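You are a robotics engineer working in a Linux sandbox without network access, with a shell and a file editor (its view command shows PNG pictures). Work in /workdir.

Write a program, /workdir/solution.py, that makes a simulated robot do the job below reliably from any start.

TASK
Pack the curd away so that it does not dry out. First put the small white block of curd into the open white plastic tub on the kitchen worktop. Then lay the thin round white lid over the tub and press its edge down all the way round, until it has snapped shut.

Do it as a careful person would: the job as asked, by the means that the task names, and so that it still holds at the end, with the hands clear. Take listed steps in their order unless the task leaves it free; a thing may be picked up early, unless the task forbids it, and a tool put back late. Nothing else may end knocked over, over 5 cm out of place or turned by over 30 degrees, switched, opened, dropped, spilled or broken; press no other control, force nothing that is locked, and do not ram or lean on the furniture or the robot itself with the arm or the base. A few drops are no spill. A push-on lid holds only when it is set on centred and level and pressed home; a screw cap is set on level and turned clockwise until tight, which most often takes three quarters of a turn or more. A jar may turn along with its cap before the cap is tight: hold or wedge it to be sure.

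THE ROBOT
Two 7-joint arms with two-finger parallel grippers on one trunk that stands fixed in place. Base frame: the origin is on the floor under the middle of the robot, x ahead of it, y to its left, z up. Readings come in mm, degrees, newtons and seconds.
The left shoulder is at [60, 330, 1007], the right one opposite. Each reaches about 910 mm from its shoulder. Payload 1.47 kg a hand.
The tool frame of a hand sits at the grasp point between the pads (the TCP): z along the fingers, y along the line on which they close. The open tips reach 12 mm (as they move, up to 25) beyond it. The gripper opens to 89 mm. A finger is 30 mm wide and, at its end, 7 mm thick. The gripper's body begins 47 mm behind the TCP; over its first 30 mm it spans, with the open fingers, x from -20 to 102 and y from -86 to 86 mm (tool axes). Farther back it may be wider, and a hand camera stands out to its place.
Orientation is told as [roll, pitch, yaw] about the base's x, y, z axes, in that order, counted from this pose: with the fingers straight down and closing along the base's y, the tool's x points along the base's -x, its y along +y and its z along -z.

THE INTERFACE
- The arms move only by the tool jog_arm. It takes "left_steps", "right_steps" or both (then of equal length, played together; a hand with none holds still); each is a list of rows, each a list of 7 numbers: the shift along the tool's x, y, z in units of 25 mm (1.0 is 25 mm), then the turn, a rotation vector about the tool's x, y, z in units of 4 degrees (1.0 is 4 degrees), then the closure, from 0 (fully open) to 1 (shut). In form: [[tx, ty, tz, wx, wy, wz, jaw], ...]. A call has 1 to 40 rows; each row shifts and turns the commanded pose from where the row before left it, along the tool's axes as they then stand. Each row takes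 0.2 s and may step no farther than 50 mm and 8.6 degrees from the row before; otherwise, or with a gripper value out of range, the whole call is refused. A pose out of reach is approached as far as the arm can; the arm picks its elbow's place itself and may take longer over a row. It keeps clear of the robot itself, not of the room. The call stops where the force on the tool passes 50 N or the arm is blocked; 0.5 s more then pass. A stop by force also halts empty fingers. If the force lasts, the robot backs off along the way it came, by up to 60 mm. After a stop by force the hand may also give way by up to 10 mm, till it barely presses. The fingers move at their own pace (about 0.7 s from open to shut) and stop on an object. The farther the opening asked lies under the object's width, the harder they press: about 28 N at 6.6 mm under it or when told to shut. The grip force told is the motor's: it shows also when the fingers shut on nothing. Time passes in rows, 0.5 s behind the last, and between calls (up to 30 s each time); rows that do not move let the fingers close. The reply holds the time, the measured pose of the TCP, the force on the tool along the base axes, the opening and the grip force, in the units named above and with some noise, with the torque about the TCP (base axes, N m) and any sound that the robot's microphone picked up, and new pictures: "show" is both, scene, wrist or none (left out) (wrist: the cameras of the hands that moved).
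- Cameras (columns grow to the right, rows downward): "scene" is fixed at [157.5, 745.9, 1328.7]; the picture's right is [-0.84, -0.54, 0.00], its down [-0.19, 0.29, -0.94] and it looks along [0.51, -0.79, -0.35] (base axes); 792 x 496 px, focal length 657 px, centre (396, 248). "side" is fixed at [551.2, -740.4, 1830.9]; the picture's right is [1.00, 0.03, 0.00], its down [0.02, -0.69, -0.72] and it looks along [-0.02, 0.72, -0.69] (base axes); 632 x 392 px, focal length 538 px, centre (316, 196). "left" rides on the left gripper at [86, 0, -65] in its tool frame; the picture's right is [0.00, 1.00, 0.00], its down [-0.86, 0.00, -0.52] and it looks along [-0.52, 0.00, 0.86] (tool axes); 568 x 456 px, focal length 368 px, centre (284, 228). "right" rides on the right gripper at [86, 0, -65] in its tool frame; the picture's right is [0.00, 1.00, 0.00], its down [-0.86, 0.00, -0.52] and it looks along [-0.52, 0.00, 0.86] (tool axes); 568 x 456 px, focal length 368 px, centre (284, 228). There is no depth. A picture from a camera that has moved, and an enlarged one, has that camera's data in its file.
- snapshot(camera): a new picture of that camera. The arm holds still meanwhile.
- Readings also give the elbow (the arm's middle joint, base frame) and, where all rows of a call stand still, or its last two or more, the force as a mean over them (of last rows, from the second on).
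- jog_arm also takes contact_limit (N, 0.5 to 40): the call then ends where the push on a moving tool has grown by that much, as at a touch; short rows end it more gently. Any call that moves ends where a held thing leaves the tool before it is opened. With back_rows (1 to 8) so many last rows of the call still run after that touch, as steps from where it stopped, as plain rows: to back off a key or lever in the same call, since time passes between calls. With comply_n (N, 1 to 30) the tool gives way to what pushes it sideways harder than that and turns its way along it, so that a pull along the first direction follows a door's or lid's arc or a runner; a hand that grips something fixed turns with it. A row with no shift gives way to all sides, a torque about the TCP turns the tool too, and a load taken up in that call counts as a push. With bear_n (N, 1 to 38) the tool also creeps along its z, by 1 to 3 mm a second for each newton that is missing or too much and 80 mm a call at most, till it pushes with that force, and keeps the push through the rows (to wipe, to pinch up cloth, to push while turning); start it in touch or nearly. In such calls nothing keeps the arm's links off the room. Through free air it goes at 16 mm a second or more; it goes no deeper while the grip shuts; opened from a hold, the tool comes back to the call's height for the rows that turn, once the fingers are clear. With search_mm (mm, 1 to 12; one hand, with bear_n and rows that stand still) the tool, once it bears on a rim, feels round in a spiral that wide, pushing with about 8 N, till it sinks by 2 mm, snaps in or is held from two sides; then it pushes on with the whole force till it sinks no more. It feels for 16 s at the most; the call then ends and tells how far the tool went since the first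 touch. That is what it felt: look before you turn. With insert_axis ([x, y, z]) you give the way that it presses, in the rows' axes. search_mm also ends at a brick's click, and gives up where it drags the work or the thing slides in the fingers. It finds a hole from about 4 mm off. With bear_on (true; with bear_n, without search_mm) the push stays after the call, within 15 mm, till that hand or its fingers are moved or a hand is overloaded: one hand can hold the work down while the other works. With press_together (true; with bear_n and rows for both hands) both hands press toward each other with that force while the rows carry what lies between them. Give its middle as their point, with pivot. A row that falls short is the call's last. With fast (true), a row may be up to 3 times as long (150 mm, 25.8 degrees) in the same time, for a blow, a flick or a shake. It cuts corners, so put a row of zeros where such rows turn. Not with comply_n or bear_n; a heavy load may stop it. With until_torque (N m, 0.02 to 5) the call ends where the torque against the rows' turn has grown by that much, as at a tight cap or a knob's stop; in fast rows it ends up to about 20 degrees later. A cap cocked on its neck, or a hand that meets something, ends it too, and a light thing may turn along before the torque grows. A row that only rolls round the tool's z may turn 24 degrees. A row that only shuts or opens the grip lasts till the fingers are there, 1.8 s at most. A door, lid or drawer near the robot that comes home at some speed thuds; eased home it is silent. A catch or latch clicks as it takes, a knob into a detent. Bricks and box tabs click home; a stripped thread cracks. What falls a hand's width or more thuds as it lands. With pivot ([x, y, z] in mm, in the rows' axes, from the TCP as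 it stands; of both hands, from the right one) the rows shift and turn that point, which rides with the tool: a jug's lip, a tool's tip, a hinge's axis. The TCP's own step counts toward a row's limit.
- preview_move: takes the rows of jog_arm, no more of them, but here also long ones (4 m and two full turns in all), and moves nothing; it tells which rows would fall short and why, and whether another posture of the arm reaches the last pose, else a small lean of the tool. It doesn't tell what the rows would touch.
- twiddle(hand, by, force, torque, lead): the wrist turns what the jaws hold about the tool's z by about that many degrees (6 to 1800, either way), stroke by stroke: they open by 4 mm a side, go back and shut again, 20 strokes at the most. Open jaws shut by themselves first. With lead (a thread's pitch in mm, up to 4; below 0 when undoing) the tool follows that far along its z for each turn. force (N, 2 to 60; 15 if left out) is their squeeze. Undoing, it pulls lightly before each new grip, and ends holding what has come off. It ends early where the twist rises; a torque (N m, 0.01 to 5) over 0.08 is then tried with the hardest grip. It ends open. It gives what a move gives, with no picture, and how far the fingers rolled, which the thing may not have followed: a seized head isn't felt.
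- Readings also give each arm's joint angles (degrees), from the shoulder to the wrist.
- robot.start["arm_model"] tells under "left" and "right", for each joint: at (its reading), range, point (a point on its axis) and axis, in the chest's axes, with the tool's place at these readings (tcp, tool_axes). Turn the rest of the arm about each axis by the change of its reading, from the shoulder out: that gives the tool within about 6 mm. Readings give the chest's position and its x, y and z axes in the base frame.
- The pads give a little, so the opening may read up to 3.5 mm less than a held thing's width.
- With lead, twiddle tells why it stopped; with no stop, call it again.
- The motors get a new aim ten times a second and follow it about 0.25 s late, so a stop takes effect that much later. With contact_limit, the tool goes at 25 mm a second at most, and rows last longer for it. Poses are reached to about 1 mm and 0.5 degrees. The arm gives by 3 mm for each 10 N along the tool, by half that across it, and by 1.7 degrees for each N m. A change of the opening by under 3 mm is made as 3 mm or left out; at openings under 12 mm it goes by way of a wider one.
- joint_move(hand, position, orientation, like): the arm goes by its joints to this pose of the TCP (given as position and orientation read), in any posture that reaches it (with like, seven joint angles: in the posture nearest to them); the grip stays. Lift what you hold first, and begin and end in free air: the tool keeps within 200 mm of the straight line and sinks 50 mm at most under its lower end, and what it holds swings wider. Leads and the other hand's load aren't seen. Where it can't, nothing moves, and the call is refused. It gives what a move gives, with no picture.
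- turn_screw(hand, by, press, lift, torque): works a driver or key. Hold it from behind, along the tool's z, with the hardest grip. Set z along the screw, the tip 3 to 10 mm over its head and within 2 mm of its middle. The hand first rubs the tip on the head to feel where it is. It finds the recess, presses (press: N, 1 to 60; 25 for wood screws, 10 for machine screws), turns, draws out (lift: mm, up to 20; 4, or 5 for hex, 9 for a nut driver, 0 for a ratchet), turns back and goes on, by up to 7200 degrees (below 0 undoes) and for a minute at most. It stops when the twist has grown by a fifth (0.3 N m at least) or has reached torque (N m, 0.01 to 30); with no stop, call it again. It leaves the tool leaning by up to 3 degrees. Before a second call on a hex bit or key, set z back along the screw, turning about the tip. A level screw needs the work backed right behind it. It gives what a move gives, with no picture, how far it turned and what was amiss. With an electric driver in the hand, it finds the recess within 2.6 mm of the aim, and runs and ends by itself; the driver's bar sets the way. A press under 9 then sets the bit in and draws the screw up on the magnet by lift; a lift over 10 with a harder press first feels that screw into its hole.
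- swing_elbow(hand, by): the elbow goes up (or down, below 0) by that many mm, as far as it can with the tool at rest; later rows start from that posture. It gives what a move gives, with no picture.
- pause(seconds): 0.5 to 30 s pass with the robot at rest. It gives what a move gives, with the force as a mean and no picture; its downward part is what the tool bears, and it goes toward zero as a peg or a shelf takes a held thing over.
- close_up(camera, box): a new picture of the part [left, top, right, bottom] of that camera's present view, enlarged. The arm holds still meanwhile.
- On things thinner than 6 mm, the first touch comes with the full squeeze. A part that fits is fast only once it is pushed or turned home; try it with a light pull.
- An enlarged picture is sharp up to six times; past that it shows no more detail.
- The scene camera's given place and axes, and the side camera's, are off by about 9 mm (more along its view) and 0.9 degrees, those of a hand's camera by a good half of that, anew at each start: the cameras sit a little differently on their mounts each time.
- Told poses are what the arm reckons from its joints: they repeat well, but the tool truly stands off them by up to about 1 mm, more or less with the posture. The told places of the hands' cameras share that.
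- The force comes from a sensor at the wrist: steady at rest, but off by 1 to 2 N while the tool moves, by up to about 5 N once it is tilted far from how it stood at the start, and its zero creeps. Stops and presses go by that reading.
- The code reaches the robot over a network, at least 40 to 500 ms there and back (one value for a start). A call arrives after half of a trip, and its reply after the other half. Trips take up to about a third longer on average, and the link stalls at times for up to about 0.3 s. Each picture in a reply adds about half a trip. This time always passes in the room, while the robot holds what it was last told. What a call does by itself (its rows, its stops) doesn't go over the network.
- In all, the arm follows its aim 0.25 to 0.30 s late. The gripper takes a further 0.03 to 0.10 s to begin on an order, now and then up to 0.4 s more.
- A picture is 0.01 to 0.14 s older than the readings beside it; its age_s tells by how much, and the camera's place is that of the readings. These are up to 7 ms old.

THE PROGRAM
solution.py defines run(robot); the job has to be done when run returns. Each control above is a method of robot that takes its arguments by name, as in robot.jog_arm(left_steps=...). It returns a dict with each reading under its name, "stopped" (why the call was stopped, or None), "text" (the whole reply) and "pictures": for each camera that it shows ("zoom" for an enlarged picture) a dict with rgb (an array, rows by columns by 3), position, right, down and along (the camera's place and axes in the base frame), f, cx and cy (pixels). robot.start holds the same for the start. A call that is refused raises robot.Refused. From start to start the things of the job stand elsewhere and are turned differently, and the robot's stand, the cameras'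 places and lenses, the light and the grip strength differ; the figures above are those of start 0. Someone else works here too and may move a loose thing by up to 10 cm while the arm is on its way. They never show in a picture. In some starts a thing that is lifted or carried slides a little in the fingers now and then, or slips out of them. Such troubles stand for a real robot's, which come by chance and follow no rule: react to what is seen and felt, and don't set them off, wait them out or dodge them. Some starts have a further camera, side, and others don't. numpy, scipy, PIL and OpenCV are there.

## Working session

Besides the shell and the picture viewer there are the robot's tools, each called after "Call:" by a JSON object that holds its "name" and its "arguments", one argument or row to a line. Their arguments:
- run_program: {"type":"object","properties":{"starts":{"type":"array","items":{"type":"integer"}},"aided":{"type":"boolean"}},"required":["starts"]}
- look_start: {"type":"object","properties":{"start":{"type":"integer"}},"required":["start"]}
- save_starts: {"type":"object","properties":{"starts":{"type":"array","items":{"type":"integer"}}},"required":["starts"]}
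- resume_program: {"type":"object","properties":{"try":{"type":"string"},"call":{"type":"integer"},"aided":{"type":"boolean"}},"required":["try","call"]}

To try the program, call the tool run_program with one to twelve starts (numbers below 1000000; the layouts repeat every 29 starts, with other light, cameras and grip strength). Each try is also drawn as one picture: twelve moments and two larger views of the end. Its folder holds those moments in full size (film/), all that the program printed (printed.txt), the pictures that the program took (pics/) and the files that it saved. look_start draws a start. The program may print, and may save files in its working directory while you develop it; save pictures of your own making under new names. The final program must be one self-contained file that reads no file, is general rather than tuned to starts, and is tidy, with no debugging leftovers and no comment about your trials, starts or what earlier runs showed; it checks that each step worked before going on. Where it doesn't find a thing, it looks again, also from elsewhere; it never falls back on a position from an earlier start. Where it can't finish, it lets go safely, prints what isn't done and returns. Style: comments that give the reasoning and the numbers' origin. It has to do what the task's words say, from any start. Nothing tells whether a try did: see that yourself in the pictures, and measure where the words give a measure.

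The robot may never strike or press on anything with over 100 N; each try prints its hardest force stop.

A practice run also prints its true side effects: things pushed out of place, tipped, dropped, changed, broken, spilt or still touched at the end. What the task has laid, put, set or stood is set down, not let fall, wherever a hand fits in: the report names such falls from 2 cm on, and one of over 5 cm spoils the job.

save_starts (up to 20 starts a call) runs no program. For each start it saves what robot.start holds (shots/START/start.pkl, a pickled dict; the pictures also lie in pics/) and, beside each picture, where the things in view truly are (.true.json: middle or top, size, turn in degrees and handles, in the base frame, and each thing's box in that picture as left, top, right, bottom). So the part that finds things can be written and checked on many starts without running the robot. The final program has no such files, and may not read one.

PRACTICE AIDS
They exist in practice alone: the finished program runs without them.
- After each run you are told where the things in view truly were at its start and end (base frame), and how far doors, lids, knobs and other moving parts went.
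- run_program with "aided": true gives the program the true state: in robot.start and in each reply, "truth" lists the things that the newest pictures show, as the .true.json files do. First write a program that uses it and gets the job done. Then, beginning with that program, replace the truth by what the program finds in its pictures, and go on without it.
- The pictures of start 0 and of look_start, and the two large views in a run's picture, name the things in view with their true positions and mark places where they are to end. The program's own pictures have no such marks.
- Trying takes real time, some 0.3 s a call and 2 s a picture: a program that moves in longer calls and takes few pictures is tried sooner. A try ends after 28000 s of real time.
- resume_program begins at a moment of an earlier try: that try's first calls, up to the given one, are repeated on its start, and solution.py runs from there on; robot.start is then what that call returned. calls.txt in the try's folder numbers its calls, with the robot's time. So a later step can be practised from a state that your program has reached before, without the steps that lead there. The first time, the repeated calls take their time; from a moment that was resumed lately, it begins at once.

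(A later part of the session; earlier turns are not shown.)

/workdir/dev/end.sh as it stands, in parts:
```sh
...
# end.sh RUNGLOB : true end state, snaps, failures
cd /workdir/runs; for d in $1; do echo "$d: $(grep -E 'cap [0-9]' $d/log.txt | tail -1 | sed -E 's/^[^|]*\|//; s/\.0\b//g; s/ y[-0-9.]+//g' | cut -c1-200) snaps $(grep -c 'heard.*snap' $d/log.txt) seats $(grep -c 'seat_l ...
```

```bash
cd /workdir; for f in $(ls -d runs/* | tail -4); do echo == $f; grep -E "^(FAILED|astray)|heard|put_back|slide_tub>shift|draw_tub" $f/log.txt | grep -v "^     q" | cut -c1-220 | sed 's/| cap.*//; s/ o [^F]*F/ F/' | head -24; done
```

```text
== runs/082_start1006
48 lower_curd>put_back>transfer l t83 p 707.7,320.7,1019.0 F -0.2,-0.4,-1.2 w 48.8 ff 1.4  | ock 707.0,321.0,1003.0 t8 y145.0 | tub 821.0,145.0,891.0 t0 y-117.0
49 lower_curd>put_back>line l t92 p 708.3,320.1,878.9 F -0.3,-0.1,-1.0 w 48.8 ff 1.8  | ock 708.0,320.0,863.0 t7 y145.0 | tub 821.0,145.0,891.0 t0 y-117.0 
50 lower_curd>put_back>line l t94 p 708.3,320.1,865.0 F 0.0,0.3,1.0 w 48.8 ff 1.8  | ock 708.0,320.0,850.0 t1 y146.0 | tub 821.0,145.0,891.0 t0 y-117.0 
51 lower_curd>put_back>grip l t96 p 708.3,320.1,864.0 F -0.2,-0.2,0.0 w 68.8 ff 0.0  | ock 708.0,320.0,850.0 t0 y146.0 | tub 821.0,145.0,891.0 t0 y-117.0 
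52 put_back>shift>line l t98 p 708.1,320.0,934.1 F -0.1,-0.4,0.1 w 68.8 ff 0.1  | ock 708.0,320.0,850.0 t0 y146.0 | tub 821.0,145.0,891.0 t0 y-117.0 
57 slide_tub>shift>line l t116 p 754.4,141.1,954.8 F -0.1,-0.1,0.0 w 0.0 ff 18.4  | ock 708.0,320.0,850.0 t0 y146.0 | tub 802.0,142.0,891.0 t0 y-119.0 
58 slide_tub>shift>line l t117 p 763.7,141.3,954.2 F -0.6,-0.2,0.0 w 0.0 ff 18.6  | ock 708.0,320.0,850.0 t0 y146.0 | tub 802.0,142.0,891.0 t0 y-119.0 
59 slide_tub>shift>line l t119 p 764.1,141.7,1014.5 F -0.2,-0.6,0.3 w 0.0 ff 18.9  | ock 708.0,320.0,850.0 t0 y146.0 | tub 802.0,142.0,891.0 t0 y-119.0 
FAILED the tub stood where the hand with the curd does not fit
FAILED the curd is no longer where it was
   >> ['heard: thud', 'stopped in row 10 (left hand): the held thing left the tool; the commanded pose is now the measured one']
FAILED what the left hand held slipped out
astray [-19.57839635  -1.27802211] [0. 0.]
FAILED the tub stands where the lid cannot be brought
astray [-25.82871169  -3.79075497] [0. 0.]
192 draw_tub>rub>line l t370 p 830.9,140.9,978.0 F -0.8,-1.1,3.1 w 88.8 ff 0.0  | ock 818.0,146.0,854.0 t0 y-91.0 | tub 810.0,143.0,891.0 t0 y-110.0 
astray [-10.86099892  -2.10078552] [0. 0.]
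astray [-15.35282484  -1.55217279] [0. 0.]
astray [-15.05588614  -2.23572315] [0. 0.]
   >> ['heard: snap']
astray [-11.76929217  -3.56553938] [0. 0.]
== runs/082_start1020
55 lower_curd>put_back>transfer l t82 p 763.6,83.0,1020.3 F -1.0,0.8,-1.8 w 52.5 ff 1.7  | ock 772.0,85.0,1004.0 t1 y-28.0 | tub 575.0,26.0,891.0 t0 y180.0 
56 lower_curd>put_back>line l t90 p 813.8,81.9,878.6 F -0.7,0.7,-1.1 w 52.5 ff 1.7  | ock 822.0,84.0,862.0 t1 y-28.0 | tub 575.0,26.0,891.0 t0 y180.0 
57 lower_curd>put_back>line l t92 p 814.9,81.2,865.9 F -1.0,0.5,0.1 w 52.5 ff 2.0 STOP | ock 823.0,84.0,850.0 t1 y-28.0 | tub 575.0,26.0,891.0 t0 y180.0 
58 lower_curd>put_back>grip l t94 p 815.0,81.2,865.9 F -0.8,0.5,0.0 w 72.3 ff 0.1  | ock 823.0,83.0,850.0 t0 y-28.0 | tub 575.0,26.0,891.0 t0 y180.0 
59 put_back>shift>line l t96 p 786.4,69.4,929.5 F -0.6,0.8,0.2 w 72.3 ff 0.0  | ock 823.0,83.0,850.0 t0 y-28.0 | tub 575.0,26.0,891.0 t0 y180.0 
64 slide_tub>shift>line l t110 p 565.0,95.5,953.1 F 0.3,-0.4,-0.3 w 0.0 ff 22.6  | ock 823.0,83.0,850.0 t0 y-28.0 | tub 569.0,47.0,891.0 t0 y174.0 
65 slide_tub>shift>line l t111 p 564.5,85.5,953.2 F 0.2,-0.1,-0.2 w 0.0 ff 23.0  | ock 823.0,83.0,850.0 t0 y-28.0 | tub 569.0,47.0,891.0 t0 y174.0 
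66 slide_tub>shift>line l t112 p 564.7,85.6,1013.6 F 0.4,-0.4,-0.3 w 0.0 ff 22.3  | ock 823.0,83.0,850.0 t0 y-28.0 | tub 569.0,47.0,891.0 t0 y174.0 
FAILED the tub stood where the hand with the curd does not fit
astray [-5.88712242 20.82898578] [0. 0.]
FAILED what the right hand held slipped out
astray [-5.79329508 20.84757408] [0. 0.]
astray [-10.72189623  17.93692844] [0. 0.]
   >> ['heard: snap']
astray [-5.35538628 14.21333956] [0. 0.]
== runs/082_start1025
55 lower_curd>put_back>transfer l t77 p 684.0,173.2,1019.4 F -0.2,-0.1,-1.4 w 46.4 ff 1.8  | ock 683.0,173.0,1005.0 t0 y-173.0 | tub 747.0,-57.0,891.0 t0 y102.0
56 lower_curd>put_back>line l t86 p 734.8,173.7,879.2 F -0.1,0.0,-1.2 w 46.4 ff 1.6  | ock 734.0,173.0,865.0 t1 y-173.0 | tub 747.0,-57.0,891.0 t0 y102.0
57 lower_curd>put_back>line l t88 p 735.3,173.2,864.1 F -0.3,-0.4,1.0 w 46.4 ff 2.6  | ock 734.0,173.0,850.0 t0 y-173.0 | tub 747.0,-57.0,891.0 t0 y102.0
58 lower_curd>put_back>grip l t89 p 735.1,173.2,863.4 F -0.2,-0.1,-0.1 w 66.5 ff 0.1  | ock 734.0,173.0,850.0 t0 y-173.0 | tub 747.0,-57.0,891.0 t0 y102.0
59 put_back>shift>line l t91 p 735.0,173.4,933.2 F -0.3,-0.1,-0.1 w 66.5 ff 0.0  | ock 734.0,173.0,850.0 t0 y-173.0 | tub 747.0,-57.0,891.0 t0 y102.0
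64 slide_tub>shift>line l t104 p 678.4,-58.8,954.6 F 0.4,-1.1,0.5 w 0.0 ff 20.4  | ock 734.0,173.0,850.0 t0 y-173.0 | tub 726.0,-56.0,891.0 t0 y104.0 
65 slide_tub>shift>line l t105 p 688.3,-58.8,954.9 F 0.2,-1.1,0.5 w 0.0 ff 20.8  | ock 734.0,173.0,850.0 t0 y-173.0 | tub 726.0,-56.0,891.0 t0 y104.0 
66 slide_tub>shift>line l t107 p 688.8,-58.4,1014.6 F 0.3,-0.9,0.5 w 0.0 ff 20.7  | ock 734.0,173.0,850.0 t0 y-173.0 | tub 726.0,-56.0,891.0 t0 y104.0 
FAILED the tub stood where the hand with the curd does not fit
astray [-14.78475066   2.34590973] [0. 0.]
astray [-24.39358918   1.65668062] [0. 0.]
151 draw_tub>rub>line l t252 p 754.2,-59.9,978.1 F -0.4,-1.2,3.9 w 88.7 ff 0.4  | ock 762.0,-62.0,854.0 t0 y161.0 | tub 737.0,-52.0,891.0 t0 y98.0 
astray [-7.90652017  4.39532189] [0. 0.]
astray [-13.86028616  11.9385521 ] [0. 0.]
astray [-17.6294918   13.80218146] [0. 0.]
243 draw_tub>rub>line l t412 p 755.1,-60.6,977.1 F -0.2,-0.5,4.2 w 88.7 ff 1.3  | ock 762.0,-59.0,854.0 t0 y155.0 | tub 737.0,-46.0,891.0 t0 y93.0 
astray [-8.85088882 10.422961  ] [0. 0.]
astray [-9.3443426  10.77058545] [0. 0.]
   >> ['heard: snap']
astray [-7.92703171  9.07459502] [0. 0.]
== runs/082_start3015
46 lower_curd>put_back>line l t90 p 707.4,339.1,877.8 F 0.2,-0.4,-0.4 w 47.2 ff 1.4  | ock 713.0,337.0,861.0 t18 y-160.0 | tub 664.0,207.0,891.0 t0 y-168.0
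47 lower_curd>put_back>line l t94 p 733.4,339.7,866.2 F 0.3,-0.5,-0.3 w 47.2 ff 1.2 STOP | ock 738.0,339.0,851.0 t2 y-166.0 | tub 664.0,207.0,891.0 t0 y-168.0
48 lower_curd>put_back>grip l t96 p 733.7,339.8,866.8 F 0.2,-0.5,0.7 w 67.2 ff 0.1  | ock 739.0,339.0,850.0 t0 y-167.0 | tub 664.0,207.0,891.0 t0 y-168.0
49 put_back>shift>line l t98 p 712.1,347.7,932.7 F 0.4,-0.5,0.7 w 67.2 ff 0.0  | ock 739.0,339.0,850.0 t0 y-167.0 | tub 664.0,207.0,891.0 t0 y-168.0
54 slide_tub>shift>line l t114 p 593.4,195.9,952.5 F -0.3,-0.2,0.7 w 0.0 ff 16.4  | ock 739.0,339.0,850.0 t0 y-167.0 | tub 642.0,201.0,891.0 t0 y-169.0 
55 slide_tub>shift>line l t116 p 603.6,196.1,952.9 F -0.2,-0.3,0.7 w 0.0 ff 16.4  | ock 739.0,339.0,850.0 t0 y-167.0 | tub 642.0,201.0,891.0 t0 y-169.0 
56 slide_tub>shift>line l t118 p 603.5,196.1,1012.8 F -0.2,-0.4,0.6 w 0.0 ff 16.5  | ock 739.0,339.0,850.0 t0 y-167.0 | tub 642.0,201.0,891.0 t0 y-169.0 
FAILED the tub stood where the hand with the curd does not fit
astray [-22.17216685  -4.98877191] [0. 0.]
100 slide_tub>shift>line l t201 p 705.7,219.0,955.0 F -0.5,-0.4,-0.4 w 0.0 ff 18.0  | ock 654.0,207.0,854.0 t0 y-178.0 | tub 665.0,214.0,891.0 t0 y-175.0 
101 slide_tub>shift>line l t202 p 696.3,217.3,955.6 F -0.2,-0.4,-0.2 w 0.0 ff 17.7  | ock 654.0,207.0,854.0 t0 y-178.0 | tub 665.0,214.0,891.0 t0 y-175.0 
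102 slide_tub>shift>line l t204 p 696.1,217.0,1015.6 F -0.2,-0.2,-0.2 w 0.0 ff 18.0  | ock 654.0,207.0,854.0 t0 y-178.0 | tub 665.0,214.0,891.0 t0 y-175.0 
astray [0.82300589 6.43427184] [0. 0.]
astray [-0.79416486  7.1360116 ] [0. 0.]
   >> ['heard: snap']
astray [7.78684665 5.23910328] [0. 0.]
```

```bash
cd /workdir; for s in 1025 1006; do f=runs/082_start$s/log.txt; echo == $s; grep -E "rub|^touch|^foot|^on tub.*True" $f | sed 's/| ock[^|]*//; s/seat_lid>//; s/,891.0 t0//; s/ w 8[0-9.]* ff [0-9.]*//' | awk '/^touch/{printf "%s ",substr($NF,1,5); next} /^on tub/{print ""; next} {print}' | cut -c1-170 | head -52; done
```

```text
== 1025
115 draw_lid_to_edge>rub>line r t191 p 610.7,-295.3,865.4 o 0.1,-8.3,30.0 F 1.1,0.4,4.7 w 40.5 ff 0.4  | tub 732.0,-55.0 y106.0 | cap 613.0,-305.0,835.0 t0 y-180.0

foot [722.59087512 -54.41479966] 0.325 lid [721.01098554 -53.23342589]
960.8 151 draw_tub>rub>line l t252 p 754.2,-59.9,978.1 o 0.0,31.8,150.0 F -0.4,-1.2,3.9  | tub 737.0,-52.0 y98.0 | cap 739.0,-53.0,955.0 t3 y176.0


foot [739.07794413 -51.67615838] 0.325 lid [737.84847419 -50.63175163]
960.8 958.4 962.2 962.3 958.6 960.7 190 rub>line l t318 p 743.8,-50.8,979.5 o 2.7,-38.4,5.8 F 0.5,-2.9,3.0  | tub 736.0,-51.0 y98.0 | cap 738.0,-53.0,955.0 t3 y176.0
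191 rub>line l t319 p 742.1,-48.3,979.1 o 3.2,-38.3,19.9 F 0.0,-0.6,2.6  | tub 732.0,-50.0 y107.0 | cap 733.0,-51.0,955.0 t3 y-176.0
192 rub>line l t321 p 741.5,-50.3,979.2 o 2.5,-38.4,-8.3 F 0.6,-1.8,3.3  | tub 736.0,-46.0 y91.0 | cap 737.0,-48.0,955.0 t3 y168.0
193 rub>line l t323 p 740.7,-47.4,979.0 o 2.8,-38.3,5.9 F 0.5,-1.9,3.7  | tub 731.0,-44.0 y100.0 | cap 733.0,-45.0,955.0 t3 y177.0

foot [733.12417814 -44.13292818] 0.325 lid [732.19516476 -43.33414774]
960.5 958.2 962.1 962.6 958.8 960.9 230 rub>line l t388 p 736.9,-43.5,980.0 o 2.4,-38.0,12.0 F 0.1,-1.5,1.4  | tub 731.0,-44.0 y100.0 | cap 732.0,-45.0,956.0 t3 y177.0
231 rub>line l t390 p 736.8,-42.5,980.1 o 2.0,-38.3,25.8 F 0.0,-1.7,1.2  | tub 730.0,-44.0 y101.0 | cap 731.0,-45.0,956.0 t2 y179.0
232 rub>line l t392 p 735.1,-43.0,979.7 o 2.7,-37.8,-2.1 F 0.7,-2.2,2.1  | tub 730.0,-43.0 y99.0 | cap 731.0,-44.0,955.0 t3 y175.0
233 rub>line l t393 p 735.1,-40.2,979.5 o 2.5,-37.7,11.6 F 0.7,-1.5,3.2  | tub 727.0,-42.0 y102.0 | cap 729.0,-43.0,955.0 t3 y179.0

foot [729.3549725  -42.26929881] 0.325 lid [727.84118001 -41.25198548]
960.7 243 draw_tub>rub>line l t412 p 755.1,-60.6,977.1 o -0.4,24.1,150.8 F -0.2,-0.5,4.2  | tub 737.0,-46.0 y93.0 | cap 738.0,-47.0,955.0 t3 y170.0

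foot [738.13357547 -45.64851928] 0.325 lid [737.55573752 -45.32103056]
960.9 958.5 962.2 962.2 958.5 961.4 280 rub>line l t477 p 742.0,-45.0,980.4 o 2.5,-38.5,3.8 F 0.0,-2.2,1.7  | tub 736.0,-45.0 y94.0 | cap 737.0,-47.0,956.0 t2 y170.0
281 rub>line l t479 p 741.5,-43.6,979.5 o 2.3,-38.3,17.7 F 0.2,-1.6,1.0  | tub 736.0,-45.0 y94.0 | cap 736.0,-46.0,955.0 t3 y-180.0
282 rub>line l t481 p 740.2,-43.6,978.3 o 2.9,-38.8,-10.1 F 0.4,-1.9,1.9  | tub 736.0,-45.0 y94.0 | cap 736.0,-45.0,952.0 t0 y176.0
283 rub>line l t482 p 739.3,-42.2,978.0 o 2.5,-38.2,3.6 F -0.1,-1.7,2.9  | tub 736.0,-45.0 y94.0 | cap 736.0,-45.0,952.0 t0 y-171.0

foot [737.6401217  -45.30089482] 0.325 lid [736.06866896 -43.75577542]
957.8 957.9 957.8 957.8 957.8 957.9 958.0 
foot [739.05743259 -46.99688526] 0.325 lid [737.42348655 -44.89074316]
== 1006
152 draw_lid_to_edge>rub>line r t292 p 613.7,-99.5,865.2 o 0.3,-8.3,0.3 F 2.3,-0.3,5.9 w 40.4 ff 0.6  | tub 802.0,143.0 y-119.0 | cap 612.0,-98.0,835.0 t0 y179.0

foot [797.17316738 140.48804763] 0.31666666666666665 lid [796.37757309 141.79967015]
960.2 192 draw_tub>rub>line l t370 p 830.9,140.9,978.0 o 0.5,32.3,165.9 F -0.8,-1.1,3.1  | tub 810.0,143.0 y-110.0 | cap 815.0,144.0,955.0 t4 y-163.0


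foot [812.14088015 142.17801708] 0.325 lid [814.8497287  143.58395005]
961.0 957.1 960.6 962.0 961.7 960.9 234 rub>line l t458 p 814.5,138.3,979.3 o 3.0,39.2,124.4 F 0.1,0.3,1.3  | tub 810.0,143.0 y-110.0 | cap 813.0,144.0,955.0 t3 y-163.0
235 rub>line l t459 p 814.3,139.8,979.2 o 3.0,39.3,137.9 F -0.1,-0.5,2.0  | tub 810.0,144.0 y-104.0 | cap 813.0,144.0,955.0 t3 y-153.0
236 rub>line l t462 p 811.4,139.0,979.1 o 3.2,38.7,112.9 F 0.8,-0.4,1.9  | tub 806.0,145.0 y-119.0 | cap 810.0,145.0,955.0 t3 y-172.0
237 rub>line l t463 p 810.4,137.8,979.3 o 3.2,39.2,124.1 F -0.1,-0.6,1.6  | tub 806.0,144.0 y-113.0 | cap 809.0,144.0,955.0 t3 y-166.0

foot [807.64905422 142.72662981] 0.325 lid [809.94172596 143.72848853]
960.7 957.2 960.5 962.0 961.4 961.0 276 rub>line l t540 p 809.5,138.5,979.7 o 2.9,39.1,121.7 F 0.0,-0.3,0.3  | tub 805.0,144.0 y-113.0 | cap 808.0,144.0,955.0 t3 y-166.0
277 rub>line l t542 p 810.5,139.3,978.7 o 3.2,39.3,136.2 F -0.4,-0.1,1.1  | tub 805.0,143.0 y-112.0 | cap 806.0,144.0,955.0 t3 y-162.0
278 rub>line l t544 p 807.6,137.3,978.0 o 2.9,38.9,110.9 F -0.8,-0.3,0.3  | tub 806.0,143.0 y-114.0 | cap 806.0,143.0,952.0 t0 y-166.0
279 rub>line l t545 p 806.4,137.5,978.1 o 3.1,39.1,121.8 F -0.2,-0.2,2.3  | tub 806.0,143.0 y-113.0 | cap 805.0,143.0,952.0 t0 y-159.0

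foot [807.94599293 142.04307945] 0.3333333333333333 lid [806.65656619 142.94824421]
957.6 957.5 957.4 957.4 957.5 957.6 957.4 
foot [811.23258689 140.71326322] 0.3333333333333333 lid [809.95132624 141.90746579]
```

```bash
cd /workdir/dev && ls -la && cat final.sh b.sh && grep -n "seating_forces" *.py && wc -l p*.py
```

```text
total 1096
drwxr-xr-x 3 agent agent   4096 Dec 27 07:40 .
drwxr-xr-x 8 agent agent   4096 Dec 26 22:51 ..
-rw-r--r-- 1 agent agent 369595 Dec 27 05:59 C.pkl
-rw-r--r-- 1 agent agent   2732 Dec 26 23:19 L.pkl
-rw-r--r-- 1 agent agent   6863 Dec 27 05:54 LAY.pkl
-rw-r--r-- 1 agent agent  16697 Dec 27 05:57 P0.pkl
-rw-r--r-- 1 agent agent  16715 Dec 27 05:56 P1.pkl
-rw-r--r-- 1 agent agent  37856 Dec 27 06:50 R0.pkl
-rw-r--r-- 1 agent agent  35963 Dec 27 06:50 R1.pkl
-rwxr-xr-x 1 agent agent    106 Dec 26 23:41 b.sh
-rw-r--r-- 1 agent agent   2050 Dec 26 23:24 dbg.py
-rw-r--r-- 1 agent agent    880 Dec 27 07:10 drop.py
-rw-r--r-- 1 agent agent    848 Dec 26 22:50 e1.py
-rw-r--r-- 1 agent agent    820 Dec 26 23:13 e10.py
-rw-r--r-- 1 agent agent    678 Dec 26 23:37 e11.py
-rw-r--r-- 1 agent agent    119 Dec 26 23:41 e12.py
-rw-r--r-- 1 agent agent    264 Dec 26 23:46 e13.py
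-rw-r--r-- 1 agent agent   1989 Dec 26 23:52 e14.py
-rw-r--r-- 1 agent agent    631 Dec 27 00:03 e15.py
-rw-r--r-- 1 agent agent    922 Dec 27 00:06 e16.py
-rw-r--r-- 1 agent agent    900 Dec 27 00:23 e17.py
-rw-r--r-- 1 agent agent    942 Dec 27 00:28 e18.py
-rw-r--r-- 1 agent agent   1006 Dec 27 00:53 e19.py
-rw-r--r-- 1 agent agent    850 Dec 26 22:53 e2.py
-rw-r--r-- 1 agent agent    149 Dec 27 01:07 e20.py
-rw-r--r-- 1 agent agent    706 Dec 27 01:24 e21.py
-rw-r--r-- 1 agent agent   1292 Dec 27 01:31 e22.py
-rw-r--r-- 1 agent agent   1141 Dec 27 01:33 e23.py
-rw-r--r-- 1 agent agent   1046 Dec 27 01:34 e24.py
-rw-r--r-- 1 agent agent     73 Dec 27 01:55 e25.py
-rw-r--r-- 1 agent agent   1662 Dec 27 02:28 e26.py
-rw-r--r-- 1 agent agent    552 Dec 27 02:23 e27.py
-rw-r--r-- 1 agent agent   1130 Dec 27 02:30 e28.py
-rw-r--r-- 1 agent agent    176 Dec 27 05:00 e29.py
-rw-r--r-- 1 agent agent    636 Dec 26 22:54 e3.py
-rw-r--r-- 1 agent agent    470 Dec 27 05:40 e30.py
-rw-r--r-- 1 agent agent    650 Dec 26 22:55 e4.py
-rw-r--r-- 1 agent agent    657 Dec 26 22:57 e5.py
-rw-r--r-- 1 agent agent    488 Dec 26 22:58 e6.py
-rw-r--r-- 1 agent agent    836 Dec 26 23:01 e7.py
-rw-r--r-- 1 agent agent    823 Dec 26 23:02 e8.py
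-rw-r--r-- 1 agent agent    939 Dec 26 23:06 e9.py
-rw-r--r-- 1 agent agent    271 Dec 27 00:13 ed.py
-rwxr-xr-x 1 agent agent    536 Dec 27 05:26 end.sh
-rwxr-xr-x 1 agent agent    474 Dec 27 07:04 ex.sh
-rwxr-xr-x 1 agent agent    278 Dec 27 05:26 final.sh
-rw-r--r-- 1 agent agent  87281 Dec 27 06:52 final_a.py.txt
-rwxr-xr-x 1 agent agent     73 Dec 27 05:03 last.sh
-rw-r--r-- 1 agent agent    922 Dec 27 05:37 lay.py
-rwxr-xr-x 1 agent agent    351 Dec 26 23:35 lg.sh
-rw-r--r-- 1 agent agent   5566 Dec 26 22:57 lib.py
-rw-r--r-- 1 agent agent      0 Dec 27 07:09 log.txt
-rwxr-xr-x 1 agent agent     93 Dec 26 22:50 mk.sh
-rw-r--r-- 1 agent agent    439 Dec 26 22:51 mont.py
-rw-r--r-- 1 agent agent    160 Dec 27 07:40 nodrop.py
drwxr-xr-x 2 agent agent   4096 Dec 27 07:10 old
-rw-r--r-- 1 agent agent  15009 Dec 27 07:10 p1_base.py
-rw-r--r-- 1 agent agent  13343 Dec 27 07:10 p2_robot.py
-rw-r--r-- 1 agent agent   6949 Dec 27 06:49 p3_vision.py
-rw-r--r-- 1 agent agent  10380 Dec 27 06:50 p4_find.py
-rw-r--r-- 1 agent agent  43592 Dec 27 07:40 p5_job.py
-rw-r--r-- 1 agent agent   1409 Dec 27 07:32 par.py
-rw-r--r-- 1 agent agent   1024 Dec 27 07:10 rs.py
-rwxr-xr-x 1 agent agent    454 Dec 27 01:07 sm.sh
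-rw-r--r-- 1 agent agent    901 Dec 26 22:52 t1.py
-rw-r--r-- 1 agent agent    917 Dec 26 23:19 t10.py
-rw-r--r-- 1 agent agent    377 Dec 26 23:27 t11.py
-rw-r--r-- 1 agent agent    549 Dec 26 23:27 t12.py
-rw-r--r-- 1 agent agent    736 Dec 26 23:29 t13.py
-rw-r--r-- 1 agent agent    579 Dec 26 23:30 t14.py
-rw-r--r-- 1 agent agent    836 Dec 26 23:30 t15.py
-rw-r--r-- 1 agent agent    660 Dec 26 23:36 t16.py
-rw-r--r-- 1 agent agent   1100 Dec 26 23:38 t17.py
-rw-r--r-- 1 agent agent    479 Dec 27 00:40 t18.py
-rw-r--r-- 1 agent agent   1780 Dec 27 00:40 t19.py
-rw-r--r-- 1 agent agent    860 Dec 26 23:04 t2.py
-rw-r--r-- 1 agent agent    473 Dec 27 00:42 t20.py
-rw-r--r-- 1 agent agent    338 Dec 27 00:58 t21.py
-rw-r--r-- 1 agent agent   1058 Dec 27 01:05 t22.py
-rw-r--r-- 1 agent agent   2268 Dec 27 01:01 t23.py
-rw-r--r-- 1 agent agent   1063 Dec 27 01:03 t24.py
-rw-r--r-- 1 agent agent    847 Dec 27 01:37 t25.py
-rw-r--r-- 1 agent agent    690 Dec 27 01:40 t26.py
-rw-r--r-- 1 agent agent    985 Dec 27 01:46 t27.py
-rw-r--r-- 1 agent agent    376 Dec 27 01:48 t28.py
-rw-r--r-- 1 agent agent    361 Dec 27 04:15 t29.py
-rw-r--r-- 1 agent agent    959 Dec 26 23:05 t3.py
-rw-r--r-- 1 agent agent   1123 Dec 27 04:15 t30.py
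-rw-r--r-- 1 agent agent   1149 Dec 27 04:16 t31.py
-rw-r--r-- 1 agent agent    990 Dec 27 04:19 t32.py
-rw-r--r-- 1 agent agent    912 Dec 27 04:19 t33.py
-rw-r--r-- 1 agent agent    323 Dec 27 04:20 t34.py
-rw-r--r-- 1 agent agent    535 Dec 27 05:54 t35.py
-rw-r--r-- 1 agent agent   1252 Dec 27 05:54 t36.py
-rw-r--r-- 1 agent agent   1355 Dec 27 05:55 t37.py
-rw-r--r-- 1 agent agent    630 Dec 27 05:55 t38.py
-rw-r--r-- 1 agent agent   1567 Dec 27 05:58 t39.py
-rw-r--r-- 1 agent agent   1159 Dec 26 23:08 t4.py
-rw-r--r-- 1 agent agent    806 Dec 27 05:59 t40.py
-rw-r--r-- 1 agent agent   1117 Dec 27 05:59 t41.py
-rw-r--r-- 1 agent agent   1386 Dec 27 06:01 t42.py
-rw-r--r-- 1 agent agent    660 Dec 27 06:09 t43.py
-rw-r--r-- 1 agent agent   1052 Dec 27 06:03 t44.py
-rw-r--r-- 1 agent agent   1574 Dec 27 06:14 t45.py
-rw-r--r-- 1 agent agent    454 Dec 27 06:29 t46.py
-rw-r--r-- 1 agent agent   1004 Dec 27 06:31 t47.py
-rw-r--r-- 1 agent agent   1096 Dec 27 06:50 t48.py
-rw-r--r-- 1 agent agent   1510 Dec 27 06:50 t49.py
-rw-r--r-- 1 agent agent    676 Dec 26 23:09 t5.py
-rw-r--r-- 1 agent agent   1680 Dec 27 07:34 t50.py
-rw-r--r-- 1 agent agent    675 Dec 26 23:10 t6.py
-rw-r--r-- 1 agent agent    954 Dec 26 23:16 t7.py
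-rw-r--r-- 1 agent agent    690 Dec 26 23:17 t8.py
-rw-r--r-- 1 agent agent    878 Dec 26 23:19 t9.py
-rw-r--r-- 1 agent agent    639 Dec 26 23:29 tl.py
-rwxr-xr-x 1 agent agent     89 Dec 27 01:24 x.sh
-rw-r--r-- 1 agent agent    572 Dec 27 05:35 yaw.py
#!/bin/bash
# the final program: no logging
cd /workdir/dev; cat p1_base.py p2_robot.py p3_vision.py p4_find.py p5_job.py | grep -vE '^\s*log\(' > ../solution.py; python3 -m py_compile ../solution.py && echo built; grep -nE '\blog\(|TRUTH|truth' ../solution.py | grep -v np.log
#!/bin/bash
cd /workdir/dev; ./mk.sh p1_base.py p2_robot.py p3_vision.py p4_find.py p5_job.py dbg.py "$@"
p5_job.py:14:        self.seating_forces = itertools.cycle((1.4, 0.6, 1.0))
p5_job.py:648:            axis, (position, axes), force = at(self.room.tub, 0), self.pose("left"), next(self.seating_forces)
  293 p1_base.py
  262 p2_robot.py
  124 p3_vision.py
  194 p4_find.py
  790 p5_job.py
   21 par.py
 1684 total
```

```bash
cd /workdir/dev && cat /tmp/s.py
```

```text
import glob,re,numpy as np,collections
C=collections.Counter()
for f in sorted(glob.glob('runs/06[0-9]*/log.txt')+glob.glob('runs/07*/log.txt')):
    L=open(f).read().split('\n')
    rub=[l for l in L if re.match(r'\d+ (seat_lid>)?rub>line l',l)]
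    if not any('heard' in l and 'snap' in l for l in L): continue
    n=len(rub)//4; C[n]+=1
    if n>=2:
        out=[]
        for k in range(n):
            seg=rub[4*k:4*k+4]
            rel=[]
            for l in seg:
                t=re.search(r'tub ([\d.-]+),([\d.-]+),[\d.]+ t\S+ y(\S+)',l); c=re.search(r'cap [\d.,-]+ t\S+ y(\S+)',l)
                if t and c: rel.append(int((float(c.group(1))-float(t.group(3)))%22.5))
            F=[float(re.search(r' F \S+,\S+,(\S+)',l).group(1)) for l in seg]
            out.append('%s F%.1f'%(rel,np.mean(F)))
        o=re.findall(r'ock ([\d.-]+),([\d.-]+),[\d.]+ t(\d+) \S+ \| tub ([\d.-]+),([\d.-]+)',seg[-1])
        print(f.split('/')[1],n,'curd off %.0f'%np.hypot(float(o[0][0])-float(o[0][3]),float(o[0][1])-float(o[0][4])) if o else '',' | '.join(out))
print(sorted(C.items()))
```

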